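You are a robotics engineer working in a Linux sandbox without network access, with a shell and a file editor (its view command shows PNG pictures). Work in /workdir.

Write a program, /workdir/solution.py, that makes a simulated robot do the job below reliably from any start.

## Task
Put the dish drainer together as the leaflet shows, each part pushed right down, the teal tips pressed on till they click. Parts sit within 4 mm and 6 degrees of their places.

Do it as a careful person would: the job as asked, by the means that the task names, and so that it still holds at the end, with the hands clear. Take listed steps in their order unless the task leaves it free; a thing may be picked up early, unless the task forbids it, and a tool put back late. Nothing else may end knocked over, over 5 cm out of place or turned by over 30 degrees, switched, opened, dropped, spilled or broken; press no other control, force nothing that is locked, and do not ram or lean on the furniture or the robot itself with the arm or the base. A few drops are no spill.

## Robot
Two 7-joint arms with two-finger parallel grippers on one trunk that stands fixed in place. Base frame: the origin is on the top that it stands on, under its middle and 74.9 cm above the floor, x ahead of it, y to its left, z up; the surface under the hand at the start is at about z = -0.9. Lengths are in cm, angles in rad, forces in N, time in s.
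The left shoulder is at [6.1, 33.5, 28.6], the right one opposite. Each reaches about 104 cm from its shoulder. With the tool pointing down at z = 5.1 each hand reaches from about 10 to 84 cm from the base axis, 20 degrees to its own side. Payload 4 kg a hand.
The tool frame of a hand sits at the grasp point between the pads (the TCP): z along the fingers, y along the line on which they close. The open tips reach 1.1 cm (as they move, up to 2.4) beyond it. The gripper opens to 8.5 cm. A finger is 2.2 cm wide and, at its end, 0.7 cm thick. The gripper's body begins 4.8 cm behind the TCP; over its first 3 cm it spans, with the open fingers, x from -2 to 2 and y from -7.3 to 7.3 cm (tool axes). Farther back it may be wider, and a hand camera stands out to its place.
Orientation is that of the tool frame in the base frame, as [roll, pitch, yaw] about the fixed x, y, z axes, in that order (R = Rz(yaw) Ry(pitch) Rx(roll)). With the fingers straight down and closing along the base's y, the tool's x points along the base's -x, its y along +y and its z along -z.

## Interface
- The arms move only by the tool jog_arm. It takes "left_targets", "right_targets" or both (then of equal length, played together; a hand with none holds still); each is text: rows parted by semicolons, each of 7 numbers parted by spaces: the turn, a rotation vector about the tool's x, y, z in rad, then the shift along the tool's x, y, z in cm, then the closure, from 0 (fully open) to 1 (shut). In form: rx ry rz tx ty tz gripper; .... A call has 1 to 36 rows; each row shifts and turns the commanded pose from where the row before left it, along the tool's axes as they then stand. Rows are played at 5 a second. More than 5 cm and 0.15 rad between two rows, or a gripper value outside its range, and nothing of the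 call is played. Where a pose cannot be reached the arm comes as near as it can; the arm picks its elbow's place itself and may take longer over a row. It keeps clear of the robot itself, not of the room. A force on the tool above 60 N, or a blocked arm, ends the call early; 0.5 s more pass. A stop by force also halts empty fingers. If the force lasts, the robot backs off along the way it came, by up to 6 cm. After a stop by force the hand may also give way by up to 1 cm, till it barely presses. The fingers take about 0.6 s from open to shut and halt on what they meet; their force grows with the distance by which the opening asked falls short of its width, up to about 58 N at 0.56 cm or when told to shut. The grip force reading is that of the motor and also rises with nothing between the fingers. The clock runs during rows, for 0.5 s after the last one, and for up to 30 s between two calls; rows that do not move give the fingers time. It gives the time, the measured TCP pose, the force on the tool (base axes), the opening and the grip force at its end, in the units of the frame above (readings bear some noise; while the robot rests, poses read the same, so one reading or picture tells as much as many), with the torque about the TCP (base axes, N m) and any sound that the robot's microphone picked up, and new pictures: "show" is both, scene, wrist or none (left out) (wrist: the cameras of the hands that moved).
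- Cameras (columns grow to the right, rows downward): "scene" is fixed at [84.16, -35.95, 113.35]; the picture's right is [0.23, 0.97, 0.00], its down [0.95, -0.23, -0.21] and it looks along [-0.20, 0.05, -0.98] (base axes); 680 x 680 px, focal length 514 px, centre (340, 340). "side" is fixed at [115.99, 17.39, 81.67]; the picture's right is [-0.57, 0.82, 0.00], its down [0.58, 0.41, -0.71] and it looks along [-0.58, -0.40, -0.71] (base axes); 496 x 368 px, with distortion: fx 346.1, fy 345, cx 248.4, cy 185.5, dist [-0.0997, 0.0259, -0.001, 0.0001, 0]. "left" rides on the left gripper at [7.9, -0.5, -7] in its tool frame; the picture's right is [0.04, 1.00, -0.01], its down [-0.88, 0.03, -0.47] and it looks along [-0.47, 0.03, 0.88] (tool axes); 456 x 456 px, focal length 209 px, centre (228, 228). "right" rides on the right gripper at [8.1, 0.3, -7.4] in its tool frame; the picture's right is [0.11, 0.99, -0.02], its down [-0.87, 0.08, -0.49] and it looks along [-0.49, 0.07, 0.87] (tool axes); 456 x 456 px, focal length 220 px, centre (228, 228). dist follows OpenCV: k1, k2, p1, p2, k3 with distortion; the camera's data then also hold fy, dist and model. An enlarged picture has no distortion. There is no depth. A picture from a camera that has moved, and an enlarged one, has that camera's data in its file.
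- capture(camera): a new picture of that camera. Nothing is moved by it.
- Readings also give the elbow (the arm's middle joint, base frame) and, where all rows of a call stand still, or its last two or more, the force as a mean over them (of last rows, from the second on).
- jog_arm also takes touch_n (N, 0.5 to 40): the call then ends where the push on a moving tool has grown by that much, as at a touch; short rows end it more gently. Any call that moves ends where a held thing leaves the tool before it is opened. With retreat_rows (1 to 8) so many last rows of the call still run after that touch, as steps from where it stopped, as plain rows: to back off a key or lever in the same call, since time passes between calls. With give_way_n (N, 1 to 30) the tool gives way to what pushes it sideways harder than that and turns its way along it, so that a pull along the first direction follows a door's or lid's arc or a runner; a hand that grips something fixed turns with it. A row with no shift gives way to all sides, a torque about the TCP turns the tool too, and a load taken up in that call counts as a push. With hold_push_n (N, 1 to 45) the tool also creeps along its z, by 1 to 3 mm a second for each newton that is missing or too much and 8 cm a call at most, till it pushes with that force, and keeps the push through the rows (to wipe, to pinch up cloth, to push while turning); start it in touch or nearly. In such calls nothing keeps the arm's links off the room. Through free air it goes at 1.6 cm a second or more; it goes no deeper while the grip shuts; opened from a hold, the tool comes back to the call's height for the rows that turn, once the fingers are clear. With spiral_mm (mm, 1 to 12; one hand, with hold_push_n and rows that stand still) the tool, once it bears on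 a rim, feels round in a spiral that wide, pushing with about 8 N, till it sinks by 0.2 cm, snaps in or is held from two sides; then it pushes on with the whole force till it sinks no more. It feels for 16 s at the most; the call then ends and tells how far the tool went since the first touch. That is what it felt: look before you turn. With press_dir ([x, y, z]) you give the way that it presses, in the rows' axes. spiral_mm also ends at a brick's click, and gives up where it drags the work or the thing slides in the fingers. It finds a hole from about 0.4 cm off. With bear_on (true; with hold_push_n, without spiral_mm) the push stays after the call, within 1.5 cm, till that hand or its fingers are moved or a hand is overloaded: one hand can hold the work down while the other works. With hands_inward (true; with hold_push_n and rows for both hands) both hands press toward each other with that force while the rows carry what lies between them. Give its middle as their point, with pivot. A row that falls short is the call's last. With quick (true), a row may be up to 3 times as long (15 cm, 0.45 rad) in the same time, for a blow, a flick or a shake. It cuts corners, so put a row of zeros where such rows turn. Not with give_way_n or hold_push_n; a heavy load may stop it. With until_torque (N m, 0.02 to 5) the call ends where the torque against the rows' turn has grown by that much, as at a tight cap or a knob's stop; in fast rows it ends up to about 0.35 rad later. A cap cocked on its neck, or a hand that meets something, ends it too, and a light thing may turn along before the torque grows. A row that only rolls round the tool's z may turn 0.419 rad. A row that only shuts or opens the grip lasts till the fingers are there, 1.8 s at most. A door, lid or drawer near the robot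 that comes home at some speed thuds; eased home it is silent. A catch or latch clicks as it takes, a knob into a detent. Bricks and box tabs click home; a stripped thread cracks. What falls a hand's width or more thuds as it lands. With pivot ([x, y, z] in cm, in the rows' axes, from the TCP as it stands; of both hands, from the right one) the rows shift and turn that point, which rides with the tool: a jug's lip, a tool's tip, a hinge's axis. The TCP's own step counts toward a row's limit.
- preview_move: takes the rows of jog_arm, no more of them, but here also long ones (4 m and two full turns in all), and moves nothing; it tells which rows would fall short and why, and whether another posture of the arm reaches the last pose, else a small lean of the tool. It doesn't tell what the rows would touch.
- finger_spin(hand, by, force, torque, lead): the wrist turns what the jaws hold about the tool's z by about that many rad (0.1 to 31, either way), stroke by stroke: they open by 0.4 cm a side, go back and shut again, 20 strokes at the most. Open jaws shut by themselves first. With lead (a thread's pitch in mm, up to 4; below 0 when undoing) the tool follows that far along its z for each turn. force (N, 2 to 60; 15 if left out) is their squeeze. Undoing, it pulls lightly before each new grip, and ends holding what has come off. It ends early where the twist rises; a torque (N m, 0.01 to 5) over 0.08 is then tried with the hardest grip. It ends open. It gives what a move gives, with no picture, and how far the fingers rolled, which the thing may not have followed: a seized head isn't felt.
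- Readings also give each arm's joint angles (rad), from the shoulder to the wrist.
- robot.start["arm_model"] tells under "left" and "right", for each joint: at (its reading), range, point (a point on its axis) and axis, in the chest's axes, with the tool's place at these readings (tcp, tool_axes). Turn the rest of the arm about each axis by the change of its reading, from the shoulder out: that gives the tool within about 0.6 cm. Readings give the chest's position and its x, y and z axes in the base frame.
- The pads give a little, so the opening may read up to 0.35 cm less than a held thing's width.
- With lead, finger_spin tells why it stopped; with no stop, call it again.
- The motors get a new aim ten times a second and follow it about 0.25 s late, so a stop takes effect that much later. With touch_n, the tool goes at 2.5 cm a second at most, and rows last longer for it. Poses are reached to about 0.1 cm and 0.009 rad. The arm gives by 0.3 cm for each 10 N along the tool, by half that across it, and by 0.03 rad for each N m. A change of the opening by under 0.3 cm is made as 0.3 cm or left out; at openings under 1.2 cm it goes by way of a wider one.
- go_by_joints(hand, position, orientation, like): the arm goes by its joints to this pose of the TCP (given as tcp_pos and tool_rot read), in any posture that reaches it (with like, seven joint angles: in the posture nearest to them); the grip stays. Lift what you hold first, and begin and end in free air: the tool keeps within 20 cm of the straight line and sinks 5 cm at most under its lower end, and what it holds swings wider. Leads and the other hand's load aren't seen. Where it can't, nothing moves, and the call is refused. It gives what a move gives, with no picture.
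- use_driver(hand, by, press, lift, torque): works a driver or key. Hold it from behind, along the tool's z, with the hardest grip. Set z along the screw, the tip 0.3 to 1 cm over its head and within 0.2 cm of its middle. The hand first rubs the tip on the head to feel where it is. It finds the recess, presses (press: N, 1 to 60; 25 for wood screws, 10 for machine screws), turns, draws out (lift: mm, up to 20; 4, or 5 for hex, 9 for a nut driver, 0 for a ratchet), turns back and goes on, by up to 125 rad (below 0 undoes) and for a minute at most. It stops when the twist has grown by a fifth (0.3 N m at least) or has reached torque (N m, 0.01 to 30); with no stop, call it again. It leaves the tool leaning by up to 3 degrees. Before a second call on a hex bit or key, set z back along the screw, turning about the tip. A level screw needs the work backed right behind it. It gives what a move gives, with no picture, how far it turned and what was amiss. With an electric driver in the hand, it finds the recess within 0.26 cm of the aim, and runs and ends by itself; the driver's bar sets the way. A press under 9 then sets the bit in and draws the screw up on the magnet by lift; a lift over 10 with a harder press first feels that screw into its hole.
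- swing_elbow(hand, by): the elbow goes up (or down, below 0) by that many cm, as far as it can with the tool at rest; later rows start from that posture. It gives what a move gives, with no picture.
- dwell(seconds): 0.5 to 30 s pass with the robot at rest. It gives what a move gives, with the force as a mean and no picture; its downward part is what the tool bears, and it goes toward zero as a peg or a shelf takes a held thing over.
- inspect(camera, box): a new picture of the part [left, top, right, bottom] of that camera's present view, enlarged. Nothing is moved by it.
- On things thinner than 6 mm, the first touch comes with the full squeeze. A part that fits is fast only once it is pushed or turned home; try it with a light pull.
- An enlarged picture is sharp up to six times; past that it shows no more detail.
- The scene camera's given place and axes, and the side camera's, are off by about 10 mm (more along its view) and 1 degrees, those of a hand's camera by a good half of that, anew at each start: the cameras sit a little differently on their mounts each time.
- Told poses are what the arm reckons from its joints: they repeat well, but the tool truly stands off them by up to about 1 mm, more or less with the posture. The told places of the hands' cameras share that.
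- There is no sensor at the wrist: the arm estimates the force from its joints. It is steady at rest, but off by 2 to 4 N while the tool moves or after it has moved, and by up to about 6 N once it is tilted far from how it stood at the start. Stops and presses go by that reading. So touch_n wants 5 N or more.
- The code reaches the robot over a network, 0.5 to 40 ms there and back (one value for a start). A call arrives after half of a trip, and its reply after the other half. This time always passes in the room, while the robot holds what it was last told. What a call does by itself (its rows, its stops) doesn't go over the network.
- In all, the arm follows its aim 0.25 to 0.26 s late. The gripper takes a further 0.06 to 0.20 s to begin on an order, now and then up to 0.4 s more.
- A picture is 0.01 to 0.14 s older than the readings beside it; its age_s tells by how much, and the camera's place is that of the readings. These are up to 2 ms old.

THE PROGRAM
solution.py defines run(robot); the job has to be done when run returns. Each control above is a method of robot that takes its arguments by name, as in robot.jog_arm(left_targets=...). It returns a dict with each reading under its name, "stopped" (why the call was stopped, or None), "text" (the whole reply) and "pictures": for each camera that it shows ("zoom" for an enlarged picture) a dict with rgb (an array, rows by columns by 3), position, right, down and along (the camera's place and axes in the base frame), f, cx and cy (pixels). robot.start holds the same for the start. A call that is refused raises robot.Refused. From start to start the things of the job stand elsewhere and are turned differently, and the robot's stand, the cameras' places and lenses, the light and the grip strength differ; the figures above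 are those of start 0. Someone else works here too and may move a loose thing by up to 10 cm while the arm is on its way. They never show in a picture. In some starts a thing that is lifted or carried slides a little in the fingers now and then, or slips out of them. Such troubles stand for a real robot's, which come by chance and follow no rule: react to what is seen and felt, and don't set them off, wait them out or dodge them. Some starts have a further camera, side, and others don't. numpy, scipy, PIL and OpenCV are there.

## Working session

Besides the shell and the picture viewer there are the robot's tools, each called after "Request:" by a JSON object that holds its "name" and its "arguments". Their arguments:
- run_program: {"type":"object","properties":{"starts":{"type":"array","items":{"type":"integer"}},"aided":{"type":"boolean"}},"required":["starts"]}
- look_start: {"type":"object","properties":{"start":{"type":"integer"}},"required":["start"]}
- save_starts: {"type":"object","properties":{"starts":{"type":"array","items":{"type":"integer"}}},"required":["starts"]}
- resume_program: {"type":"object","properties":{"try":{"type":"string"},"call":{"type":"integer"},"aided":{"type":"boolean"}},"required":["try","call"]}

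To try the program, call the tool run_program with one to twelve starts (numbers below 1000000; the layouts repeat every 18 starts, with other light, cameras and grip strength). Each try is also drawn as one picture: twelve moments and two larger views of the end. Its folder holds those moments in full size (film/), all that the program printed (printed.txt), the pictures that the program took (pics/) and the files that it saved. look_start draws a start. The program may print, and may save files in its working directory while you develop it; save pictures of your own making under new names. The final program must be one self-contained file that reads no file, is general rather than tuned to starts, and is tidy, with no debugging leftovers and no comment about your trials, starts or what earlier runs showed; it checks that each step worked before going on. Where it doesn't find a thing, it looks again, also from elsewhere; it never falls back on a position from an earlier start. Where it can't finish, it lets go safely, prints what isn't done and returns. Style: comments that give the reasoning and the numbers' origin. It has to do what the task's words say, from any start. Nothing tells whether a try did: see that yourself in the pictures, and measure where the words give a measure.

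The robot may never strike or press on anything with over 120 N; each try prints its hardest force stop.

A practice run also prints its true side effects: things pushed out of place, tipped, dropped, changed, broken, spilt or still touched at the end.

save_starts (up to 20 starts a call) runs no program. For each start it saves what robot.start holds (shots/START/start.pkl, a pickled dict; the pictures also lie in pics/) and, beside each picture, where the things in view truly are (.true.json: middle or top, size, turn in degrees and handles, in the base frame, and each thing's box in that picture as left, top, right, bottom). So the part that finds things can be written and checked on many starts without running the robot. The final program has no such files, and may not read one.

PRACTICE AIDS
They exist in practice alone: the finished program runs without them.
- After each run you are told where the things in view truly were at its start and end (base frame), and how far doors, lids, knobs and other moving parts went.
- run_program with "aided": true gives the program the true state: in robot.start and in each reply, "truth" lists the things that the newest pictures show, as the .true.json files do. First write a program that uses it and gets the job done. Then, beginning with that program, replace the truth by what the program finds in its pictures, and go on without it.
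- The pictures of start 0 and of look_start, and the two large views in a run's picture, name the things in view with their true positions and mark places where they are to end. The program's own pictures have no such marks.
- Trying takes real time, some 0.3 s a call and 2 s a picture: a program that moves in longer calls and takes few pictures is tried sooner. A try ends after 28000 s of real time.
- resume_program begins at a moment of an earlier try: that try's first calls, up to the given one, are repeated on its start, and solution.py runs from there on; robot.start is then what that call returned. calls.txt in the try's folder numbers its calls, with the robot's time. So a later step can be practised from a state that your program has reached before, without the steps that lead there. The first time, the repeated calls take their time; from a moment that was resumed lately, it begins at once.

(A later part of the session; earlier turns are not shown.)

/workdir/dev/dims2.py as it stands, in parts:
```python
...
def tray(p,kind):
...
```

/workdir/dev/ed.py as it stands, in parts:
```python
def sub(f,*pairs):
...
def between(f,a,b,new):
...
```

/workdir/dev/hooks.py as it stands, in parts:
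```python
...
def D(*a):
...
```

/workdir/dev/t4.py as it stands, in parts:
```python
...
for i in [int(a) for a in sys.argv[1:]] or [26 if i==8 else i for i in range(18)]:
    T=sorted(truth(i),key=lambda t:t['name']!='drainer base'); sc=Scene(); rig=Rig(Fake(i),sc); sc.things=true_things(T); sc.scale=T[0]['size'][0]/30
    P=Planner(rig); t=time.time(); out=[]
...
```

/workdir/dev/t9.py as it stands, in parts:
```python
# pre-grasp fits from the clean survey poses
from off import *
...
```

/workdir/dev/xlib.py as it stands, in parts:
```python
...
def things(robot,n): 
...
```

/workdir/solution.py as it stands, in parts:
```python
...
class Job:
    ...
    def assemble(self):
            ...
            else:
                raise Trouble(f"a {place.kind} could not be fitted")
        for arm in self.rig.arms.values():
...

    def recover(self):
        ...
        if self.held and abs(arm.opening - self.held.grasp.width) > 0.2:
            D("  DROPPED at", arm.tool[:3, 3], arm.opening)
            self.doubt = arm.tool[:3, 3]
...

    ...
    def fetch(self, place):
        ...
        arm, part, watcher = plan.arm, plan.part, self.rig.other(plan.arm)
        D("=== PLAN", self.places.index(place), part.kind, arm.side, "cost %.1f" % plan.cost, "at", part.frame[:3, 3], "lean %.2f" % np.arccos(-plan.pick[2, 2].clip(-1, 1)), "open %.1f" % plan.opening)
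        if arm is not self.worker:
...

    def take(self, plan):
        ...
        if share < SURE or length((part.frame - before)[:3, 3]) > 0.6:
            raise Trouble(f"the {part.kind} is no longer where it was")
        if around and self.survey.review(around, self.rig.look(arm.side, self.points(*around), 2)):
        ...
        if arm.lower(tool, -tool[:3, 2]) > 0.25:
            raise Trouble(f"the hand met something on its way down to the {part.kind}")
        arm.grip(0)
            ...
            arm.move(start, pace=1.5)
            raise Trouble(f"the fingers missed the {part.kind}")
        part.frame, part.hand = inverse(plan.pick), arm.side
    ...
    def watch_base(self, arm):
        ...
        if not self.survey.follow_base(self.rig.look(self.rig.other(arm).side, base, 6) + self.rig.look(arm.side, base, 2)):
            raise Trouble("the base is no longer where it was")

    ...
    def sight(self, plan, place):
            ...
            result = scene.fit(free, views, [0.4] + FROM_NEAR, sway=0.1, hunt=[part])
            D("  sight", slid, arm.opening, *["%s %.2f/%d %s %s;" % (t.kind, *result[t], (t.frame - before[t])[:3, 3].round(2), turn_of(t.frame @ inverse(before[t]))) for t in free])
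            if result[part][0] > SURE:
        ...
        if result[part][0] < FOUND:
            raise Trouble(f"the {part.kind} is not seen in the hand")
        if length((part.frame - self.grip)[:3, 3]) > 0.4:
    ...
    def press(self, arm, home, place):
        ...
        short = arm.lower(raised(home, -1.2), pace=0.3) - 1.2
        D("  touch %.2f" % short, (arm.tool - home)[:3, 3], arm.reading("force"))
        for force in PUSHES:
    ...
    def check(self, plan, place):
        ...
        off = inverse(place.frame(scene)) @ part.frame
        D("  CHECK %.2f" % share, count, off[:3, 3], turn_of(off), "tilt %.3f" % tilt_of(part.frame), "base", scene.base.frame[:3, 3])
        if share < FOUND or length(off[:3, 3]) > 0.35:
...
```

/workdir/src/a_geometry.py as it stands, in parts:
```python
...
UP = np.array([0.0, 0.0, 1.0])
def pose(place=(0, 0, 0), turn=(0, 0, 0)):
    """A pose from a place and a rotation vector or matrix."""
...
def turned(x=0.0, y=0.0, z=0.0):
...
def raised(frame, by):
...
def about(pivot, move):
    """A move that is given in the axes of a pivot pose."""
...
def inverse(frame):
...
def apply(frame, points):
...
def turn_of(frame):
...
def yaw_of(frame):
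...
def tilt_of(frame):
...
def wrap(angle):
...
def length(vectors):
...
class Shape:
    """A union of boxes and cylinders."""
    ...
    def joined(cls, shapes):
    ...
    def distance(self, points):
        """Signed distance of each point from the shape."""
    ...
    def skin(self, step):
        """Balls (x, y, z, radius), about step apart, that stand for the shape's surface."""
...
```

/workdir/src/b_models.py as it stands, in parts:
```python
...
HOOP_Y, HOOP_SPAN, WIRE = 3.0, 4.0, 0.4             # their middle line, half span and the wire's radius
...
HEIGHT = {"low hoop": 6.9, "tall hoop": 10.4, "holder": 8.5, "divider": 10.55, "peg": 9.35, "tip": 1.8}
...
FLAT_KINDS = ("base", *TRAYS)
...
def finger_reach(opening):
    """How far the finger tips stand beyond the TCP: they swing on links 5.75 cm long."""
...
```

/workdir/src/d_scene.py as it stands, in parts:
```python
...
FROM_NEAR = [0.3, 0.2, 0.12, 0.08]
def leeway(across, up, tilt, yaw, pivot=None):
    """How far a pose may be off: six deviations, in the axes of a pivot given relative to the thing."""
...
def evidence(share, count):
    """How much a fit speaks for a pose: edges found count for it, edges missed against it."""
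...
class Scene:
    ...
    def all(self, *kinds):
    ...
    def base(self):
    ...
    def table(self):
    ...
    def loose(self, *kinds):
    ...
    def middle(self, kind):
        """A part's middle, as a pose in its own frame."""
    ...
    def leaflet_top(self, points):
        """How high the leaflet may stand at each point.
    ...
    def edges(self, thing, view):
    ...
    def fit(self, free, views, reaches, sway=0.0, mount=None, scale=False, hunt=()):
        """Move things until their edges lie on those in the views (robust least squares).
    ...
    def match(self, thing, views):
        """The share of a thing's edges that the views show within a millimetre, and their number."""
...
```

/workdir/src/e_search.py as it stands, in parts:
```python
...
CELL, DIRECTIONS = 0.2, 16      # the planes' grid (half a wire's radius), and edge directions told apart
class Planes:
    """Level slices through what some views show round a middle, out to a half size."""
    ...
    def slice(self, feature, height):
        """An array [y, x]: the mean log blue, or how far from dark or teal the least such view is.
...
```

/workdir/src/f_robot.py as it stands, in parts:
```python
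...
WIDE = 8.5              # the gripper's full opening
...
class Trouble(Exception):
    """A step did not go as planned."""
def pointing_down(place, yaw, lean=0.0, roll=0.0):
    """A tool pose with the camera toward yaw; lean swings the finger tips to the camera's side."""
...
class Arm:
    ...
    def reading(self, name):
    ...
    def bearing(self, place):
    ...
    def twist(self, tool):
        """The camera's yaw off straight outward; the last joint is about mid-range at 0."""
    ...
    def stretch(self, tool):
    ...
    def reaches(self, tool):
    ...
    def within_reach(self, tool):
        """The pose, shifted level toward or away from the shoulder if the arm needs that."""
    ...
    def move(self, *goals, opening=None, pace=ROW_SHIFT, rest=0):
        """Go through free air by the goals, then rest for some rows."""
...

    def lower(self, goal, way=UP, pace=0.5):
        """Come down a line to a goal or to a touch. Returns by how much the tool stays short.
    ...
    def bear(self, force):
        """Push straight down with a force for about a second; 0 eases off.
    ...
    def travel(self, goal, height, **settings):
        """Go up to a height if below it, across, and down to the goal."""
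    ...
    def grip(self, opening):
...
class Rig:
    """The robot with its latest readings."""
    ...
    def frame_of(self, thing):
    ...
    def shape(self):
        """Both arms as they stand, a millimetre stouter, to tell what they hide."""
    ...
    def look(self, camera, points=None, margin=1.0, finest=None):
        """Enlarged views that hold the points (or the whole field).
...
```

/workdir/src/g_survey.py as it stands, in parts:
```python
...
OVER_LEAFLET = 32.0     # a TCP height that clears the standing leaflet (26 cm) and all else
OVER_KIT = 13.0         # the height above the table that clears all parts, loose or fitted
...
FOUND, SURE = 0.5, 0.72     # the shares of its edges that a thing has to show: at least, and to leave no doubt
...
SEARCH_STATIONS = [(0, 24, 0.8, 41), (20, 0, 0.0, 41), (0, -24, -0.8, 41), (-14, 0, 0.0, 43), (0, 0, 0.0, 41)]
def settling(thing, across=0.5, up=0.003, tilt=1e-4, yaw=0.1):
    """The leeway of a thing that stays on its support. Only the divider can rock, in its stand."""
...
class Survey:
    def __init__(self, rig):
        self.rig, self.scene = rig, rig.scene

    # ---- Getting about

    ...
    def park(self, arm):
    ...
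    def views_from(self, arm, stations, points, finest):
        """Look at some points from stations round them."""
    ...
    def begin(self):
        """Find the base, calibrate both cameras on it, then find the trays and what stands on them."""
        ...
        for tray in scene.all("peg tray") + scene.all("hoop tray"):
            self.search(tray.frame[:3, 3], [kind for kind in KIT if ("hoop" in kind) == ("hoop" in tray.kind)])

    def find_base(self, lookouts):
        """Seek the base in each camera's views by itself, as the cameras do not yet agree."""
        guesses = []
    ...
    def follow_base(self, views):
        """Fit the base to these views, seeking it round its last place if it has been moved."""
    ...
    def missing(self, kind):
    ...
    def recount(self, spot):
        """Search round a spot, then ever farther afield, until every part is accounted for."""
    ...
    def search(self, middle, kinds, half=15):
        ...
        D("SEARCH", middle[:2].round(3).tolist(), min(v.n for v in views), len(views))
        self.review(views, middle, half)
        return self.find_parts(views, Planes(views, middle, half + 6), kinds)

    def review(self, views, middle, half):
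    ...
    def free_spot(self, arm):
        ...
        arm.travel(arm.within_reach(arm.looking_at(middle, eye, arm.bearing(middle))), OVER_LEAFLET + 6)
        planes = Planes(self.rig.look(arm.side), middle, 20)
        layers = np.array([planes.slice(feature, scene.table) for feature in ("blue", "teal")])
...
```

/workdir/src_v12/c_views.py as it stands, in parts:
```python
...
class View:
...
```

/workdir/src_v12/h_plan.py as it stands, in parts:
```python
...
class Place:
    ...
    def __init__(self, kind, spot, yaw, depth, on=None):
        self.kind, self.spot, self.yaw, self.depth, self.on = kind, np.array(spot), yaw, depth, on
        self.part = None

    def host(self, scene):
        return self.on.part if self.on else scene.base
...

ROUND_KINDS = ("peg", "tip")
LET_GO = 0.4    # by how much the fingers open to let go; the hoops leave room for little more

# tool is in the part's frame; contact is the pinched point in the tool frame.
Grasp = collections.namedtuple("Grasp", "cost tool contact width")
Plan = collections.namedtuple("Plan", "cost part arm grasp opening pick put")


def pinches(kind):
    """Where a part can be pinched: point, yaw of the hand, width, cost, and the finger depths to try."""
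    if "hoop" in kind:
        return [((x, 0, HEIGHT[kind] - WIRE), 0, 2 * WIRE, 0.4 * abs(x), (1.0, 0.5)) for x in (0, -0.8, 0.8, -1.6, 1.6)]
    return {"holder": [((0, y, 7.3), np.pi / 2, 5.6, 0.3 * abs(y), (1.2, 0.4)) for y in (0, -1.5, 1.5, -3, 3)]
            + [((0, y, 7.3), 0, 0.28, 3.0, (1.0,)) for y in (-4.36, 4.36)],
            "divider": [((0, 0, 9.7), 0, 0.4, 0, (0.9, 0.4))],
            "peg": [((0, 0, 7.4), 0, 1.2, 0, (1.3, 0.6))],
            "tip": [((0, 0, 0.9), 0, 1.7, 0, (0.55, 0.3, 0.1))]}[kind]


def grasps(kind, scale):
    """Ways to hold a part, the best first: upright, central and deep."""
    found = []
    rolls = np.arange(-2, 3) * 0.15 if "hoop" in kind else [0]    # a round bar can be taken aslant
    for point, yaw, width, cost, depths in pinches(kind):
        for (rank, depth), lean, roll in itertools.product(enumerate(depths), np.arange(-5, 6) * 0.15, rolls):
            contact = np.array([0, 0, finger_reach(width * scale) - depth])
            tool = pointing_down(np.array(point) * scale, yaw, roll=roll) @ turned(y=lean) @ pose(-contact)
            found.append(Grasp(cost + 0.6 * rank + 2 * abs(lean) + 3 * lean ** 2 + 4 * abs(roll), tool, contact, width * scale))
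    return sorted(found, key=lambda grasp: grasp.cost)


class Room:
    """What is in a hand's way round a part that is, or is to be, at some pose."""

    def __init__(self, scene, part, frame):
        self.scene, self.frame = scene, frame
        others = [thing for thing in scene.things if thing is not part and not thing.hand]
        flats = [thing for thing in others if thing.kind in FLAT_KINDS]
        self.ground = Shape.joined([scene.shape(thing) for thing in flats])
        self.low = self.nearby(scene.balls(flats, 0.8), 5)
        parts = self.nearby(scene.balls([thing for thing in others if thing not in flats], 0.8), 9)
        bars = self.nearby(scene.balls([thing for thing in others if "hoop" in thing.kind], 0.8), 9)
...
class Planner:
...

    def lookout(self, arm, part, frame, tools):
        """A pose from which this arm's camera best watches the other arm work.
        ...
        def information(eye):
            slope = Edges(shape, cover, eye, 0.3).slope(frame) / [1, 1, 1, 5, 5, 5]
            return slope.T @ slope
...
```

View /tmp/m.png

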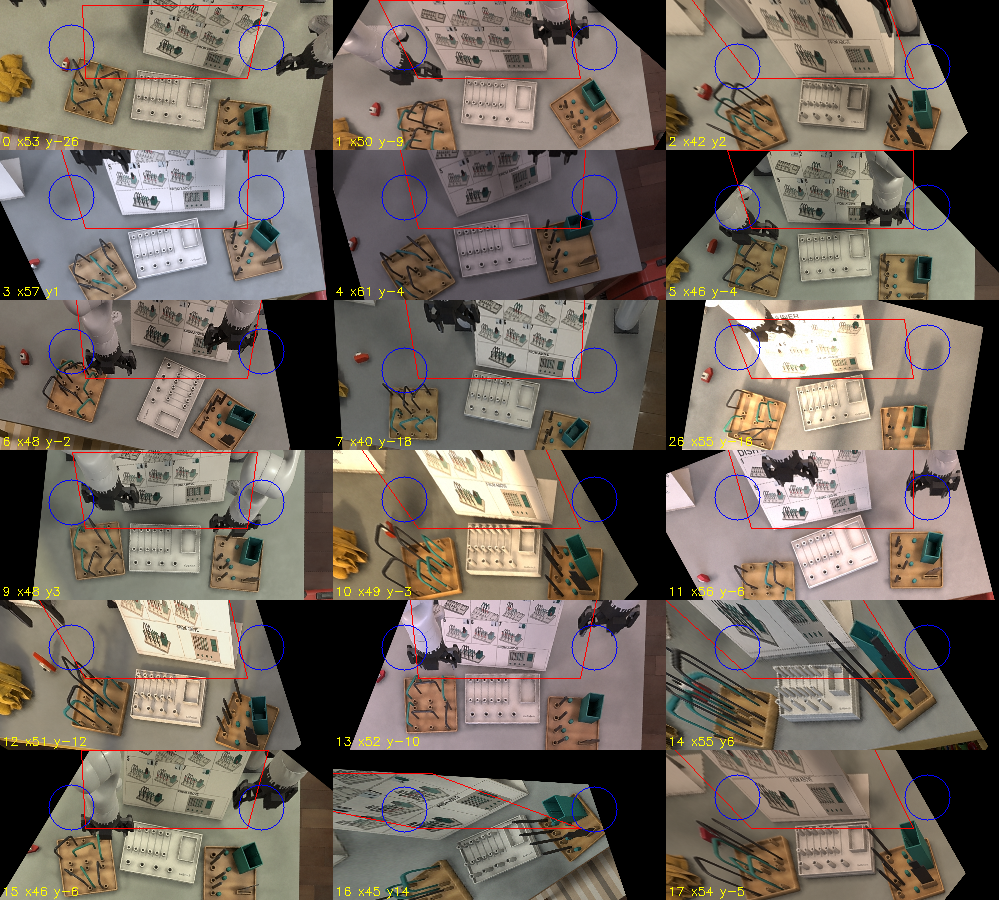

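```bash
cd /workdir/dev && python3 - <<'E'
from ed import *
between('src/g_survey.py','        planes = Planes(self.rig.look(arm.side), middle, 20)',None,'''        planes = Planes(self.rig.look(arm.side), middle, 26)
        layers = np.array([planes.slice(feature, scene.table) for feature in ("blue", "teal")])
        bare = np.nanmedian(layers[:, 80:-80, 80:-80], (1, 2), keepdims=True)
        odd = ndimage.uniform_filter(np.nan_to_num(abs(layers - bare), nan=0.1).sum(0), int(20 / CELL))
        taken = scene.balls([thing for thing in scene.things if not thing.hand], 2)[:, :2]

        def cost(spot):
            x, y = ((spot[:2] - planes.corner) / CELL).astype(int)
            return (odd[y, x] + 0.004 * length(spot - middle) + 0.05 * max(0, 10 - length(taken - spot[:2]).min())
                    + 0.015 * max(0, 36 - length(spot[:2] - arm.shoulder[:2]))
                    + 0.03 * max(0, 38 - abs(spot[1] - scene.base.frame[1, 3])))    # toward the leaflet

        spot = min((middle + [x, y, 0] for x in range(-10, 15, 2) for y in range(-8, 15, 2)), key=cost)
        D("  SPOT", arm.side, spot, round(cost(spot), 2))
        return spot
''')
between('src/h_plan.py','ROUND_KINDS = ("peg", "tip")','    def lookout(self','''LET_GO = 0.4    # by how much the fingers open to let go; the hoops leave room for little more
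PAD = 1.1       # half a finger's width

# tool is in the part's frame; contact is the pinched point in the tool frame.
Grasp = collections.namedtuple("Grasp", "cost tool contact width")
# pick is the tool's pose in the part's frame, put its pose in the goal's frame.
Plan = collections.namedtuple("Plan", "cost part arm grasp opening pick put goal")

# Points that roughly enclose the wrist, the camera and the fingers, in the tool frame.
HAND_CLOUD = np.array([*itertools.product((-4, 4), (-4, 4), range(-35, -6, 7)),
                       *itertools.product((9.5,), (-2, 2), (-7, -13)), *itertools.product((-PAD, PAD), (-2, 2), (2.4,))])


def has_fallen(frame):
    return tilt_of(frame) > 0.3


def pinches(kind):
    """Where a part is pinched, and where else once it has fallen: point, yaw of the hand, width, cost."""
    top, across = HEIGHT[kind], np.pi / 2
    if "hoop" in kind:      # by the bar, or by a leg
        return ([((x, 0, top - WIRE), 0, 2 * WIRE, 0.4 * abs(x)) for x in (0, -0.8, 0.8, -1.6, 1.6)],
                [((x, 0, top - 2.5 - down), yaw, 2 * WIRE, 1 + 0.4 * down) for x in (-HOOP_SPAN, HOOP_SPAN)
                 for yaw in (0, across) for down in np.arange(0, top - 3, 1.2)])
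    if kind == "holder":    # right across, or by an end wall
        return ([((0, y, 7.3), across, 5.6, 0.3 * abs(y)) for y in (0, -1.5, 1.5, -3, 3)]
                + [((0, y, 7.3), 0, 0.28, 3) for y in (-4.36, 4.36)],
                [((0, y, z), across, 5.6, 1) for y in (-3, 0, 3) for z in (1.3, 4.25)]
                + [((x, y, 7.7), 0, 0.28, 3) for x in (-1, 0, 1) for y in (-4.36, 4.36)])
    if kind == "divider":   # by the faces of its tab, or by its edges or other faces
        return ([((0, 0, 9.7), 0, 0.4, 0)],
                [((0, 0, 9.8), across, 2.74, 0.5)] + [((0, 0, z), across, 4.9, 1) for z in (1.5, 4, 6.5)]
                + [((x, 0, z), 0, 0.4, 1) for x, z in ((0, 1), (-1.5, 4), (1.5, 4))])
    if kind == "peg":
        return [((0, 0, 7.4), 0, 1.2, 0)], [((0, 0, z), 0, 1.2, 0.3 * (7.4 - z)) for z in np.arange(7.4, 0, -1.3)]
    return [((0, 0, 0.9), 0, 1.7, 0)], [((0, 0, 0.7), 0, 1.7, 0)]


# How far the finger tips go past the pinched point; the deeper, the more a part can slide and still be held.
DEPTHS = {"low hoop": (1.7, 1.0, 0.5), "tall hoop": (1.7, 1.0, 0.5), "holder": (1.5, 0.4),
          "divider": (1.4, 0.5), "peg": (1.3, 0.6), "tip": (0.6, 0.3, 0.1)}
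LYING_HEIGHT = {"low hoop": WIRE, "tall hoop": WIRE, "holder": 0.9, "divider": 0.2, "peg": 0.6, "tip": 0.85}


def grasps(kind, scale, fallen):
    """All ways to hold a part, from every side."""
    usual, other = pinches(kind)
    # Each pinch with: where on the pad (aside, deep), and a roll; a round bar can be taken aslant.
    holds = [(*pinch, 0, depth, 0.4 * rank, roll) for pinch in usual for rank, depth in enumerate(DEPTHS[kind])
             for roll in (np.arange(-2 - 6 * fallen, 3 + 6 * fallen) * 0.15 if "hoop" in kind else [0])]
    if fallen:
        # The floor lets the finger tips only just past a lying part, and a leaning pad only with its corner.
        low = max(LYING_HEIGHT[kind] * scale - 0.2, 0)
        inset = low / np.sqrt(2)
        holds += [(*pinch, *spot, 0) for pinch in other
                  for spot in ((0, 1.2, 0), (0, low, 0.5), (PAD - inset, inset, 1), (inset - PAD, inset, 1))]
    found = []
    for point, yaw, width, cost, aside, depth, risk, roll in holds:
        contact = np.array([aside, 0, finger_reach(width * scale) - depth])
        for lean in np.arange(-20, 20) * np.pi / 20:
            if fallen or abs(lean) < 0.8:
                tool = pointing_down(np.array(point) * scale, yaw, roll=roll) @ turned(y=lean) @ pose(-contact)
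                found.append(Grasp(cost + risk, tool, contact, width * scale))
    return found


def slant(tools):
    """A cost for leaning the hand, and more for tipping the line on which it closes."""
    lean, roll = np.arccos(np.clip(-tools[..., 2, 2], -1, 1)), np.arcsin(np.clip(tools[..., 2, 1], -1, 1))
    return lean + 1.5 * lean ** 2 + abs(roll)


class Room:
    """What is in a hand's way round a part that is, or is to be, at some pose."""

    def __init__(self, scene, part, frame):
        self.scene, self.foot = scene, scene.shape(part, frame).corners()[:, 2].min()
        others = [thing for thing in scene.things if thing is not part and not thing.hand]
        flats = [thing for thing in others if thing.kind in FLAT_KINDS]
        self.ground, self.low = Shape.joined([scene.shape(thing) for thing in flats]), scene.balls(flats, 0.8)
        bars = scene.balls([thing for thing in others if "hoop" in thing.kind], 0.8)
        # The hand comes from above, so it cannot get under a bar.
        self.parts = np.r_[scene.balls([thing for thing in others if thing not in flats], 0.8), bars - [0, 0, 3, 0]]
        count = 24 if part.kind in ROUND_KINDS else 2
        self.twins = np.array([frame @ turned(z=2 * np.pi * i / count) for i in range(count)])

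    def tools(self, grasp):
        """The poses for a grasp in which the hand leans by 57 degrees at most, with the fingers over the table."""
        tools = self.twins @ grasp.tool
        lowest = tools[:, 2, 3] - abs(tools[:, 2, :3]) @ [PAD, grasp.width / 2 + 1, finger_reach(grasp.width)]
        return tools[(tools[:, 2, 2] < -0.54) & (lowest > self.scene.table)]

    def crowding(self, hand, tool, wanted):
        """A cost for how near the hand comes to other parts (wanted cm is ample) and to the ground."""
        def gap(balls):
            local = apply(inverse(tool), balls[:, :3])
            near = (abs(local[:, :2]) < np.minimum([4, 8] - local[:, 2:], 12)).all(1) & (local[:, 2] < 3.5)
            return (hand.distance(local[near]) - balls[near, 3]).min(initial=9)

        corners = apply(tool, hand.corners())
        to_ground = min(self.ground.distance(corners[corners[:, 2] < self.scene.table + 4]).min(initial=9),
                        corners[:, 2].min() - self.scene.table)
        to_parts = gap(self.parts) if to_ground > 0.08 else 0
        if to_parts < 0.1 or (to_ground := min(to_ground, gap(self.low))) < 0.08:
            return np.inf
        return 6 * max(0, 1 - to_parts / wanted) ** 2 + 3 * max(0, 1 - to_ground / 0.3) ** 2


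class Planner:
    def __init__(self, rig):
        self.rig, self.scene = rig, rig.scene
        self.shunned = []   # tool poses at which taking a part has failed

    def lifted(self, tool, load=None):
        """The tool pose at the height where the hand and a part in it just clear everything."""
        scene = self.scene
        points = apply(tool, np.r_[HAND_CLOUD, scene.shape(load).corners()] if load else HAND_CLOUD)
        skyline = np.maximum(scene.table + OVER_KIT * scene.scale, scene.leaflet_top(points))
        return raised(tool, (skyline - points[:, 2]).max())

    def strain(self, arm, tool, foot):
        """A cost for how hard a pose, and the lift from it, are on the arm, and for risking the leaflet."""
        top = raised(tool, self.scene.table + OVER_KIT * self.scene.scale - foot)
        if not (arm.reaches(tool) and arm.reaches(top)):
            return np.inf
        cloud = apply(tool, HAND_CLOUD)
        failures = sum(length((apply(other, HAND_CLOUD) - cloud)[-4:]).max() < 0.8 for other in self.shunned)
        return (slant(tool) + 0.1 * arm.twist(tool) ** 2 + 0.05 * max(0, arm.stretch(top) - 66) + 3 * failures
                + 1.5 * np.clip(self.scene.leaflet_top(cloud) - cloud[:, 2] - 2, 0, 7).max())

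    def best_pose(self, arm, room, grasp, hands, wanted, budget, yaw=None):
        """The cheapest (cost, tool pose, opening) for a grasp in a room, among (opening, its cost, shape)."""
        best = (budget, None, None)
        tools = [(self.strain(arm, tool, room.foot) + (0 if yaw is None else wrap(yaw_of(tool) - yaw) ** 2), tool)
                 for tool in room.tools(grasp)]
        for opening, cost, hand in hands:
            for strain, tool in sorted(tools, key=lambda entry: entry[0]):
                if cost + strain < best[0]:
                    best = min(best, (cost + strain + room.crowding(hand, tool, wanted), tool, opening),
                               key=lambda entry: entry[0])
        return best

    def plan(self, parts, goal, budget=16.0, ways=None):
        """The cheapest way to take one of the parts to a goal pose, or None."""
        scene, best = self.scene, None
        hand = functools.cache(scene.hand)
        for part in parts:
            here, there = Room(scene, part, part.frame), Room(scene, part, goal)
            own = scene.shape(part, np.eye(4)).skin(0.5)
            options = [(grasp.cost + sum(slant(room.tools(grasp)).min(initial=np.inf) for room in (here, there)), grasp)
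                       for grasp in ways or grasps(part.kind, scene.scale, has_fallen(part.frame))]
            for (least, grasp), arm in itertools.product(sorted(options, key=lambda option: option[0]),
                                                         self.rig.arms.values()):
                if least >= budget:
                    break
                local = apply(inverse(grasp.tool), own[:, :3])
                hands = [(opening, risk, hand(arm.side, opening)) for gap, risk in ((0.8, 0), (0.5, 0.5), (0.3, 2))
                         for opening in [min(grasp.width + 2 * gap, WIDE)]
                         if (hand(arm.side, opening).distance(local) - own[:, 3]).min() > 0.2]
                # Reaching across to the other arm's side crowds the arm that is to watch.
                cost = grasp.cost + 0.5 * (length(part.frame[:3, 3] - arm.shoulder)
                                           > length(part.frame[:3, 3] - self.rig.other(arm).shoulder))
                first, pick, opening = self.best_pose(arm, here, grasp, hands, 1.0, budget - cost)
                if pick is None:
                    continue
                # The fingers hide a tip, unless the gap between them faces the watching camera.
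                yaw = np.sign(arm.shoulder[1]) if part.kind == "tip" and not has_fallen(part.frame) else None
                parting = [(grasp.width + LET_GO, 0, hand(arm.side, grasp.width + LET_GO))]
                second, put, _ = self.best_pose(arm, there, grasp, parting, 0.2, budget - cost - first, yaw)
                if put is not None:
                    budget = cost + first + second
                    best = Plan(budget, part, arm, grasp, opening, inverse(part.frame) @ pick, inverse(goal) @ put, goal)
        return best

    def relay(self, part, goal, spot):
        """A plan to put a part on a free spot, so that it can be taken from there to the goal."""
        scene, best = self.scene, None
        quarters = {"holder": (0, 1), "tip": (0, 1)}.get(part.kind, (1,))    # the others do not stand by themselves
        stops = []
        for quarter, yaw in itertools.product(quarters, np.arange(8) * np.pi / 4):
            stop = self.resting(part, spot, turned(z=yaw) @ turned(x=quarter * np.pi / 2))
            before, part.frame = part.frame, stop
            onward = self.plan([part], goal, 12)
            part.frame = before
            stops += [(onward.cost, stop)] if onward else []
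        budget = 24.0
        for onward, stop in sorted(stops, key=lambda entry: entry[0]):
            if plan := self.plan([part], stop, min(budget - onward, 16)):
                best, budget = plan, plan.cost + onward - 0.5
        # Failing that, it is set down as it is; it is freer there, and may topple into a better pose.
        for yaw in np.arange(4) * np.pi / 2:
            if not best and length(part.frame[:3, 3] - spot) > 12:
                best = self.plan([part], self.resting(part, spot, turned(z=yaw) @ part.frame))
        return best

    def resting(self, part, spot, turn):
        """The pose in which a part, turned so, has its middle over a spot and just touches it."""
        frame = pose(spot, turn[:3, :3]) @ inverse(self.scene.middle(part.kind))
        balls = self.scene.shape(part, frame).skin(0.4)
        return raised(frame, spot[2] - (balls[:, 2] - balls[:, 3]).min())

''')
sub('src/h_plan.py',('''Edges(shape, cover, eye, 0.3)''','''Edges(shape, cover, eye, 0.15 if part.kind == "tip" else 0.3)'''))
E
cat > /workdir/src/i_job.py <<'E'


# --------------------------------------------------------------------------
# The job.
# --------------------------------------------------------------------------

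# Pushes grow stage by stage (N). Push fits take up to 36 N, but the pads may slip from
# about 30 N on, so the hardest stages are left to pressing on a part's top.
PUSHES = (12, 20, 26, 31, 37, 44)
FIRM, GRIPPED = 20, 31      # the least push for every part, and the most through the pads
HOVER = 0.7                 # the gap at which a held part is lined up with its place
NEAR = 4.5                  # the last look at a part is taken this far before the grasp
ATTEMPTS = 10               # for each place; a fallen part may take three


class Job:
    def __init__(self, robot):
        self.scene = Scene()
        self.rig = Rig(robot, self.scene)
        self.survey, self.planner = Survey(self.rig), Planner(self.rig)
        self.places = leaflet()
        self.worker = None      # the arm that is at work while the other watches
        self.held = None        # the plan by which a part is being held
        self.doubt = None       # a spot where things are not as they were believed to be

    # ---- The course of the job

    def assemble(self):
        """Fill the places in their order, until a last look finds every part at home."""
        self.survey.begin()
        for _ in range(3):
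            for place in self.places:
                self.fill(place)
            self.look_over()
            if all(place.part for place in self.places):
                return

    def fill(self, place):
        for _ in range(ATTEMPTS):
            if place.part:
                return
            try:
                self.attempt(place)
            except Trouble as trouble:
                print(f"Trying anew, as {trouble}.")
                D("TROUBLE", trouble)
        if not place.part:
            raise Trouble(f"a {place.kind} could not be fitted")

    def attempt(self, place):
        """Do the next thing that brings a part nearer to its place."""
        scene, retry = self.scene, self.held
        self.recover()
        started = [part for part in scene.loose(place.kind) if place.holds(scene, part.frame)]
        if started and not self.held and not place.tamped:
            place.tamped = True     # if that does not help, the part is taken out again
            self.tamp(started[0], place)
            return self.check(started[0], place, 0.35)
        if not self.held:
            plan = self.choose(place, started or scene.loose(place.kind))
            self.take(plan, place)
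            if not place.holds(scene, plan.goal):
                return self.set_down(plan.goal @ plan.put)
        part, place.tamped = self.held.part, False
        try:
            home = self.insert(place)
        except Trouble:
            if self.held is retry and self.holding():   # it failed twice in this grasp
                self.put_aside()
            raise
        self.let_go()
        return self.check(part, place, 0.2 if home else -1)

    def holding(self):
        """Whether the fingers still have something between them; the thinnest wall is 0.28 cm."""
        return self.held is not None and self.held.arm.opening > 0.15

    def recover(self):
        """Lift the hands clear after a mishap, and find out anew where things are."""
        if self.held and not self.holding():
            D("  DROPPED at", self.held.arm.tool[:3, 3])
            self.doubt = (self.rig.frame_of(self.held.part) @ self.scene.middle(self.held.part.kind))[:3, 3]
            self.scene.things.remove(self.held.part)
            self.held = None
        for arm in self.rig.arms.values():
            self.lift(arm)
        if self.doubt is not None:
            spot, self.doubt, self.worker = self.doubt, None, None
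            self.survey.recount(spot)
            D("  missing", {kind: self.survey.missing(kind) for kind in KIT if self.survey.missing(kind)})

    def look_over(self):
        """Look at the whole drainer from several sides, and reopen any place whose part is not at home."""
        scene, self.worker = self.scene, None
        arm = min(self.rig.arms.values(), key=lambda arm: length(scene.base.frame[:3, 3] - arm.shoulder))
        points = self.points(scene.base, *(place.part for place in self.places))
        views = self.survey.views_from(arm, SEARCH_STATIONS, points, 0.06)
        self.survey.follow_base(views)
        for place in self.places[::-1]:
            part = place.part
            share, aside, high = self.seating(part, place, views)
            if share < FOUND or aside > 0.35 or abs(high) > 0.35:
                print(f"A {part.kind} is not at home.")
                D("  FINAL", part.kind, share, aside, high)
                part.place = place.part = None
                self.doubt = part.frame[:3, 3]

    def finish(self):
        """Put down what is held, take the hands away, and tell what is left to do."""
        steps = [self.put_aside] * self.holding()
        for arm in self.rig.arms.values():
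            steps += [functools.partial(self.lift, arm)] * bool(self.scene.things)
            steps += [functools.partial(self.survey.park, arm)]
        for step in steps:
            try:
                step()
            except Trouble as trouble:
                print(f"While clearing up, {trouble}.")
        left = collections.Counter(place.kind for place in self.places if not place.part)
        print("Not fitted: " + ", ".join(f"{count} x {kind}" for kind, count in left.items()) if left
              else "The dish drainer is put together.")

    # ---- Getting about

    def points(self, *things):
        return np.concatenate([self.scene.shape(thing, self.rig.frame_of(thing)).corners() for thing in things])

    def load(self, arm):
        return self.held.part if self.held and self.held.arm is arm else None

    def lift(self, arm):
        """Go straight up till hand and load are clear, slowly at first to leave a socket."""
        rise = (self.planner.lifted(arm.aim, self.load(arm)) - arm.aim)[2, 3]
        if rise > 0.5:
            arm.move(raised(arm.aim, min(rise, 2.5)), pace=0.8)
        if rise > 2.5:
            arm.move(arm.within_reach(raised(arm.aim, rise - 2.5)), pace=2.5)

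    def carry(self, arm, tool):
        """Take the load, just clear of everything, to above a tool pose."""
        self.lift(arm)
        path = arm.path([raised(tool, (arm.aim - tool)[2, 3])], pace=3)
        arm.move(*(arm.within_reach(self.planner.lifted(step, self.load(arm))) for step in path), pace=3.5, rest=1)

    def engage(self, plan, place):
        """Make a plan's arm the worker, and send the other to where it can watch the place."""
        watcher = self.rig.other(plan.arm)
        if plan.arm is not self.worker:
            self.survey.park(watcher)
            self.survey.park(plan.arm)
            self.worker = plan.arm
        lookout = self.survey.home(watcher)
        if self.held or place.holds(self.scene, plan.goal):
            above = raised(place.frame(self.scene), place.depth * self.scene.scale + HOVER)
            tools = [self.planner.lifted(self.rig.frame_of(plan.part) @ plan.pick), above @ plan.put]
            lookout = self.planner.lookout(watcher, plan.part, above, tools)
        if length((lookout - watcher.aim)[:3, 3]) > 1:
            watcher.travel(lookout, OVER_LEAFLET, opening=WIDE)

    def reach_for(self, arm, tool, opening):
        """Bring the empty hand to above a pose; from afar, over the leaflet."""
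        above = arm.within_reach(self.planner.lifted(tool))
        arm.travel(above, OVER_LEAFLET if arm.aim[2, 3] > OVER_LEAFLET - 3 else above[2, 3], opening=opening)

    # ---- Taking a part

    def choose(self, place, parts):
        """Plan to take one of the parts to its place or, if none can be held for that, to a free spot first."""
        goal = place.frame(self.scene)
        plan = self.planner.plan(parts, goal)
        for part in parts if not plan else []:
            self.worker = None
            for arm in sorted(self.rig.arms.values(), key=lambda arm: length(part.frame[:3, 3] - arm.shoulder)):
                plan = plan or self.planner.relay(part, goal, self.survey.free_spot(arm))
            D("  RELAY", plan is not None)
        if not plan:
            self.doubt = (parts[0] if parts else self.scene.base).frame[:3, 3]
            raise Trouble(f"no {place.kind} was found that can be taken")
        D("=== PLAN", self.places.index(place), plan.part.kind, plan.arm.side, "cost %.1f" % plan.cost, "at", plan.part.frame[:3, 3], "lean %.2f %.2f" % tuple(np.arccos(np.clip([-(plan.part.frame @ plan.pick)[2, 2], -(plan.goal @ plan.put)[2, 2]], -1, 1))), "open %.1f" % plan.opening, plan.grasp.contact)
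        return plan

    def take(self, plan, place):
        """Look at a part from above and again from close by, since it may be moved meanwhile, and grip it."""
        scene, arm, part = self.scene, plan.arm, plan.part
        self.engage(plan, place)
        self.doubt = (part.frame @ scene.middle(part.kind))[:3, 3]
        self.planner.shunned.append(part.frame @ plan.pick)     # until it has worked
        self.reach_for(arm, part.frame @ plan.pick @ pose((0, 0, -NEAR)), WIDE)
        views = self.rig.look(arm.side, self.points(part), 2)
        self.verify(part, views, views)
        if not self.survey.fresh:
            self.verify_neighbours(part, arm)
        self.survey.fresh = False
        near = part.frame @ plan.pick @ pose((0, 0, -NEAR))
        arm.move(arm.within_reach(self.planner.lifted(near)), opening=plan.opening, rest=2)
        if arm.lower(near) < 0.4:
            latest = self.rig.look(arm.side, self.points(part), 2)
            self.verify(part, latest + views, latest)
        tool = part.frame @ plan.pick
        if length((arm.tool - near)[:3, 3]) > 0.5 or arm.lower(tool, -tool[:3, 2]) > 0.3:
            raise Trouble(f"the hand met something on its way down to the {part.kind}")
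        if has_fallen(part.frame):      # every tenth of a millimetre counts here, so feel for the floor
            arm.lower(raised(tool, -0.35), pace=0.15)
        else:
            arm.settle(tool)
        arm.grip(0)
        D("gripped", arm.opening, "of %.2f" % plan.grasp.width, arm.reading("force"), (inverse(tool) @ arm.tool)[:3, 3])
        if abs(arm.opening - plan.grasp.width) > 0.25:
            arm.grip(plan.opening)
            arm.move(near, pace=1)
            raise Trouble(f"the fingers missed the {part.kind}")
        # The fingers draw the part onto their middle; along the pads it stays where it was.
        part.frame = pose((inverse(arm.tool) @ tool)[:3, 3] * [1, 0, 1]) @ inverse(plan.pick)
        part.hand, self.held, self.doubt = arm.side, plan, None
        self.planner.shunned.pop()

    def verify(self, part, views, latest):
        """Refine a loose part's pose; one view tells little along its line of sight, so it may only move a little."""
        before = part.frame
        self.scene.fit({part: settling(part, 0.03, 0.003, 0.002, 0.01)}, views, [0.4] + FROM_NEAR)
        share, count = self.scene.match(part, latest)
        D("pre-grasp", round(share, 2), count, (part.frame - before)[:3, 3], turn_of(part.frame @ inverse(before)))
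        if count >= 15 and share < FOUND or length(((part.frame - before) @ self.scene.middle(part.kind))[:3, 3]) > 0.7:
            raise Trouble(f"the {part.kind} is no longer where it was")

    def verify_neighbours(self, part, arm):
        scene = self.scene
        around = [other for other in scene.loose() if other is not part and length((other.frame - part.frame)[:2, 3]) < 14]
        views = self.rig.look(arm.side, self.points(*around), 2) if around else []
        for other in around:
            before = other.frame
            share, count = scene.fit({other: settling(other, 0.03)}, views, [0.4] + FROM_NEAR[:2])[other]
            other.frame = before
            if count >= 40 and share < 0.4:
                raise Trouble(f"a {other.kind} near the {part.kind} has been moved")

    # ---- Fitting a held part

    def insert(self, place):
        """Put the held part into its place and push. Returns whether that seemed to take it home."""
        scene, plan = self.scene, self.held
        arm, height = plan.arm, place.depth * scene.scale + HOVER
        if arm is not self.worker:
            self.engage(plan, place)
        for _ in range(3):      # the base may be moved while the arm is on its way
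            home = place.frame(scene)
            self.carry(arm, home @ plan.put)
            self.watch_base(arm)
            if length((place.frame(scene) - home)[:3, 3]) < 1:
                break
        self.sight(place)
        for aside in [(0, 0), (0, 0), (0.15, 0), (-0.15, 0), (0, 0.12), (0, -0.12)]:
            for _ in range(3):
                arm.move(raised(self.home_tool(place), height), pace=1.5, rest=1)
                self.sight(place)
                if length((self.home_tool(place) - arm.tool)[:2, 3]) < 0.25:
                    break
            home = pose((*aside, 0)) @ self.home_tool(place)
            arm.move(raised(home, height))
            clicks = self.rig.clicks
            short = self.press(arm, home, place, GRIPPED)
            # A tip rests on its peg until it clicks; the other parts have to be well past their mouths.
            if place.kind == "tip" or short < height - HOVER - 0.5:
                return place.kind != "tip" or self.rig.clicks > clicks
            D("  RETRY")
            arm.move(raised(home, height), pace=0.5)
        raise Trouble(f"the {place.kind} does not go in")

    def watch_base(self, arm):
        """Follow the base with both cameras; if it is not at its place, over their whole fields."""
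        cameras = [self.rig.other(arm).side, arm.side]
        for order, points in ((cameras, self.points(self.scene.base)), (cameras, None), (cameras[::-1], None)):
            finest = None if points is not None else 0.13
            if self.survey.follow_base([view for camera in order for view in self.rig.look(camera, points, 3, finest)]):
                return
        self.doubt = self.scene.base.frame[:3, 3]
        raise Trouble("the base is no longer where it was")

    def home_tool(self, place):
        """The tool pose that has the held part at home."""
        part = self.held.part
        return place.frame(self.scene, self.rig.frame_of(part)) @ inverse(part.frame)

    def sight(self, place):
        """Measure the part in the hand and its place in the same two pictures, so that most errors cancel."""
        scene, arm, part, host = self.scene, self.held.arm, self.held.part, place.host(self.scene)
        points = np.r_[self.points(part), [raised(place.frame(scene), place.depth - 2)[:3, 3]]]
        views = [view for camera in (arm.side, self.rig.other(arm).side) for view in self.rig.look(camera, points, 3)]
        contact, believed = pose(self.held.grasp.contact), part.frame

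        def play(slide, swivel):    # between flat pads a part can only slide and swivel
            return np.array([slide, 0.03, slide, 0.02, swivel, 0.01]), inverse(part.frame) @ contact

        def fit_all(reaches, hunt=()):
            free = {host: leeway(0.2, 0.05, 0.02, 0.02), scene.base: leeway(0.3, 0.05, 1e-4, 0.01), part: play(0.2, 0.06)}
            return scene.fit(free, views, reaches, sway=0.1, hunt=hunt)

        result = fit_all([0.4] + FROM_NEAR, [part])
        # It may have slid by more than a fit can follow. So it is tried all over the pads, and
        # another pose wins if it shows clearly more edges.
        fits = [(evidence(*result[part]) + 3, part.frame)]
        for x, z, swivel in itertools.product((-1, 0, 1), (-1.6, -0.8, 0, 0.8), (-0.17, 0.17)):
            part.frame = about(contact, pose((x, 0, z), (0, swivel, 0))) @ believed
            fits.append((evidence(*scene.fit({part: play(0.35, 0.12)}, views, [0.2], hunt=[part])[part]), part.frame))
        part.frame = max(fits, key=lambda fit: fit[0])[1]
        if part.frame is not fits[0][1]:
            D("  SLID", result[part], fits[0][0], max(fit[0] for fit in fits))
            result = fit_all(FROM_NEAR)
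        D("  sight", arm.opening, *["%s %.2f/%d" % (t.kind, *result[t]) for t in result], (inverse(contact) @ part.frame @ inverse(believed) @ contact)[:3, 3].round(2), turn_of(part.frame @ inverse(believed)))
        if result[host][0] < FOUND:
            self.doubt = host.frame[:3, 3]
            raise Trouble(f"the {host.kind} is not seen where it was")
        if result[part][0] < FOUND:
            part.frame = believed
            raise Trouble(f"the {part.kind} is not seen in the hand")

    def press(self, arm, home, place, most):
        """Come down to a touch and push ever harder, till a click or till the part is home.

        Returns how far the tool stays above the home pose.
        """
        clicks = self.rig.clicks
        short = arm.lower(raised(home, -1.5), pace=0.3) - 1.5
        slipping = min(short, 0) - 0.5
        D("  touch %.2f" % short, (arm.tool - home)[:3, 3], arm.reading("force"))
        for force in (force for force in PUSHES if force <= most):
            before = np.inf
            while slipping < short < before - 0.25 and not (place.kind == "tip" and self.rig.clicks > clicks):
                arm.bear(force)
                before, short = short, (arm.tool - home)[2, 3]
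                D("  push", force, (arm.tool - home)[:3, 3], arm.reading("force"), arm.opening)
            if place.kind != "tip" and self.held and force >= FIRM and short < 0.3:
                break
        if arm.push:
            arm.bear(0)
        if self.held and not self.holding():
            raise Trouble(f"the {place.kind} has left the fingers")
        return short

    def let_go(self):
        """Open the fingers a little and draw them back along themselves."""
        arm, part = self.held.arm, self.held.part
        part.frame, part.hand = self.rig.frame_of(part), None
        arm.grip(max(self.held.grasp.width, arm.opening) + LET_GO)
        self.held, self.doubt = None, part.frame[:3, 3]     # until it has been seen there
        arm.move(arm.aim @ pose((0, 0, -3.5)), pace=1)
        arm.move(arm.within_reach(raised(self.planner.lifted(arm.aim), 2.5)), pace=3)
        arm.grip(WIDE)

    def tamp(self, part, place):
        """Press a part that stands in its place, but not fully home, on its top with the finger tips."""
        scene = self.scene
        opening = 4.6 * scene.scale if part.kind == "holder" else 0     # one finger on each long wall
        top = pointing_down((0, 0, HEIGHT[part.kind] * scene.scale + finger_reach(opening) + 0.3), np.pi / 2)
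        plan = self.planner.plan([part], place.frame(scene), ways=[Grasp(0, top, UP, opening)])
        D("=== TAMP", self.places.index(place), part.kind, plan and plan.arm.side)
        if not plan:
            raise Trouble(f"the top of the {part.kind} cannot be reached")
        self.engage(plan, place)
        self.reach_for(plan.arm, plan.goal @ plan.put, WIDE)
        self.check(part, place, -1)
        home = raised(place.frame(scene) @ plan.put, -0.3)
        plan.arm.move(self.planner.lifted(home), opening=opening, rest=4)
        self.press(plan.arm, home, place, max(PUSHES))
        plan.arm.move(raised(self.planner.lifted(home), 2.5), pace=2)
        plan.arm.grip(WIDE)

    def seating(self, part, place, views):
        """Fit a part in its place. Returns the share of its edges, and how far aside and how high it is."""
        scene = self.scene
        scene.fit({place.host(scene): leeway(0.1, 0.05, 0.01, 0.02), scene.base: leeway(0.3, 0.05, 1e-4, 0.01),
                   part: leeway(0.05, 0.3, 0.002 if part.kind == "tip" else 0.01, 0.01)},
                  views, [0.4] + FROM_NEAR, sway=0.1, hunt=[part])
        top = np.array([0, 0, HEIGHT[part.kind] * scene.scale])
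        off = apply(inverse(place.frame(scene, part.frame)) @ part.frame, top) - top
        share, count = scene.match(part, views)
        D("  CHECK %.2f" % share, count, off, "tilt %.3f" % tilt_of(part.frame), part.kind, "base", scene.base.frame[:3, 3])
        return share, length(off[:2]), off[2]

    def check(self, part, place, allowed):
        """See that a part stands in its place, and count it as fitted if it is no higher than allowed."""
        scene = self.scene
        high = np.clip((part.frame - place.frame(scene))[2, 3], 0, place.depth)
        self.watch_base(self.worker)
        part.frame = raised(place.frame(scene, part.frame), high)
        views = [view for arm in (self.worker, self.rig.other(self.worker))
                 for view in self.rig.look(arm.side, self.points(part), 3)]
        share, aside, high = self.seating(part, place, views)
        if share < FOUND or not place.holds(scene, part.frame):
            self.doubt = part.frame[:3, 3]
            raise Trouble(f"the {part.kind} does not stand in its place")
        self.doubt = None
        if aside < 0.35 and high < allowed:
            part.place, place.part = place, part

    # ---- Putting a part down

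    def set_down(self, tool):
        """Lower the held part onto the table, where the tool has about this pose, and let go."""
        arm = self.held.arm
        self.carry(arm, tool)
        short = arm.lower(raised(tool, 1))
        if short < 0.3:
            short = arm.lower(raised(tool, -1.5), pace=0.15) - 1.5
        D("  set down", short)
        arm.move(raised(arm.aim, 0.2), pace=0.2)    # takes the touch's push off
        self.let_go()

    def put_aside(self):
        """Put the held part on a free spot just as it is held, to take it afresh or to give up."""
        plan, self.worker = self.held, None
        self.lift(plan.arm)
        spot = self.survey.free_spot(plan.arm)
        turn = pointing_down(spot, plan.arm.bearing(spot)) @ plan.part.frame
        self.set_down(plan.arm.within_reach(self.planner.resting(plan.part, spot, turn) @ inverse(plan.part.frame)))


def run(robot):
    job = Job(robot)
    try:
        job.assemble()
    except Trouble as trouble:
        print(f"Giving up, as {trouble}.")
    finally:
        job.finish()
E
python3 - <<'E'
from ed import *
sub('src/h_plan.py',('''        self.part = None

    def host''','''        self.part, self.tamped = None, False

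    def host'''))
sub('src/f_robot.py',('''    def lower(self, goal''','''    def settle(self, goal):
        """After a stop the commanded pose is unknown: read it off, then go to the goal from there."""
        for _ in range(0 if self.readings_in_aim else 2):
            self.move(goal)

    def lower(self, goal'''))
sub('src/g_survey.py',('''        self.rig, self.scene = rig, rig.scene
''','''        self.rig, self.scene = rig, rig.scene
        self.fresh = False  # whether nothing has been taken since the last search
'''),
('''        self.review(views, middle, half)
''','''        self.review(views, middle, half)
        self.fresh = True
'''),
('''("hoop" in tray.kind)])
''','''("hoop" in tray.kind)])
        if any(map(self.missing, KIT)):
            self.recount(scene.base.frame[:3, 3])
'''))
E
sed -i 's/sc.things=true_things(T)/sc.things=true_things(T)/' t4.py; (python3 t4.py 0 1 2 3 4 5 6 7 > /tmp/a.txt 2>&1 & python3 t4.py 26 9 10 11 12 13 14 15 16 17 > /tmp/b.txt 2>&1; wait); cat /tmp/a.txt /tmp/b.txt | tail -30
```

```text
0 r0.0 r1.0/9 r2.0/9 | r0.1 r0.1 r0.1 | l0.3 | r4.3/45 | r0.0 r0.1 r0.5/9 r0.9/18 | r0.6/9 r0.8 r1.1/9 2s
1 r0.5 r0.7 r1.1/9 | r0.0 r0.0 r0.0 | l0.1 | l0.2 | r1.0/9 l0.5/9 l0.2 l0.1 | r1.6/18 l1.0/9 l0.4 2s
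2 r0.1 r0.4 r1.0 | r0.1 r0.1 r0.2 | l0.0 | l0.3 | l0.0 l0.0 l0.0 l0.0 | l0.3 l0.3 l0.3 1s
3 r0.1 r0.8/9 r4.1/9 | r0.0 r0.0 r0.8/9 | l0.1 | l0.3 | l0.9/18 l0.5/9 l0.2 l0.0 | l1.6/18 l0.8/9 l0.3 4s
4 r0.3 r0.9 r1.6/18 | r0.1 r0.3 r0.6/9 | l0.2 | l0.3 | r1.0/9 l1.1/18 l0.6/9 l0.5/9 | r1.7/18 l1.9/18 l1.3/9 2s
5 r0.1 r0.7/9 r8.6/19 | r0.0 r0.0 r0.1 | l0.1 | l0.3 | l0.4/9 l0.1 l0.0 l0.0 | l0.5 l0.3 l0.3 4s
6 r0.4 r1.5/9 r2.0/9 | r0.0 r0.1 r0.2 | l0.4 | l0.3 | l0.5 l0.0 l0.0 l0.0 | l0.3 l0.3 l0.3 2s
7 r0.4 r0.4 r0.8 | r0.0 r0.2 r0.0 | l0.1 | l0.4 | r0.0 r0.1 l0.2 l0.1 | r0.6 r0.6 l0.5 1s
26 r0.0 r0.0 r0.0 | r0.0 r0.8 r0.1 | l0.1 | l0.8/9 | r0.9/9 l1.2/18 l1.0/18 l1.0/18 | r1.6/18 r1.8/18 l1.8/18 2s
9 r0.1 r1.3/12 r2.5/9 | r0.1 r0.1 r0.1 | l0.0 | l0.3 | l0.1 l0.0 l0.0 l0.0 | l0.3 l0.3 l0.2 2s
10 r0.2 r0.5 r1.2/9 | r0.0 r0.0 r0.0 | l0.0 | l0.4 | l0.5/9 l0.2 l0.0 l0.0 | l0.9/9 l0.4 l0.3 1s
11 r0.6/9 r1.6/9 r5.8/48 | r0.0 r0.1 r1.8/17 | l0.1 | l0.2 | r1.1/9 l1.0/18 l0.4/9 l0.1 | r1.8/18 l1.6/18 l0.4 4s
12 r0.0 r1.0 r1.1/9 | r0.0 r0.7 r0.0 | l0.0 | l0.5 | r1.0/9 l0.9/18 l0.5/9 l0.3 | r1.6/18 r1.6/18 l0.9/9 2s
13 r1.9/18 r2.4/18 r3.2/12 | r0.0 r0.2 r0.2 | l0.0 | l0.6 | r0.9/9 l1.0/18 l0.5/9 l0.3 | r1.7/18 r1.7/18 l0.9/9 3s
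14 r0.1 r1.3/9 r4.3/17 | r0.0 r0.1 r0.2 | l0.1 | l0.3 | l0.4/9 l0.1 l0.0 l0.0 | l0.4 l0.2 l0.2 2s
15 r0.5 r0.1 r3.4/12 | r0.0 r0.1 r0.2 | l0.0 | l0.3 | l0.5/9 l0.2 l0.0 l0.0 | l0.9/9 l0.4 l0.3 3s
16 r0.0 r2.0 r2.8/9 | r0.2 r0.2 r1.0/9 | l1.9 | l0.3 | l0.0 l0.0 l0.0 l0.0 | l0.2 l0.2 l2.9 3s
17 r0.1 r0.0 r0.6 | r0.1 r0.1 r0.2 | l0.0 | l0.3 | l1.0/18 l0.6/9 l0.3 l0.2 | l2.0/18 l1.0/9 l0.4 2s
```

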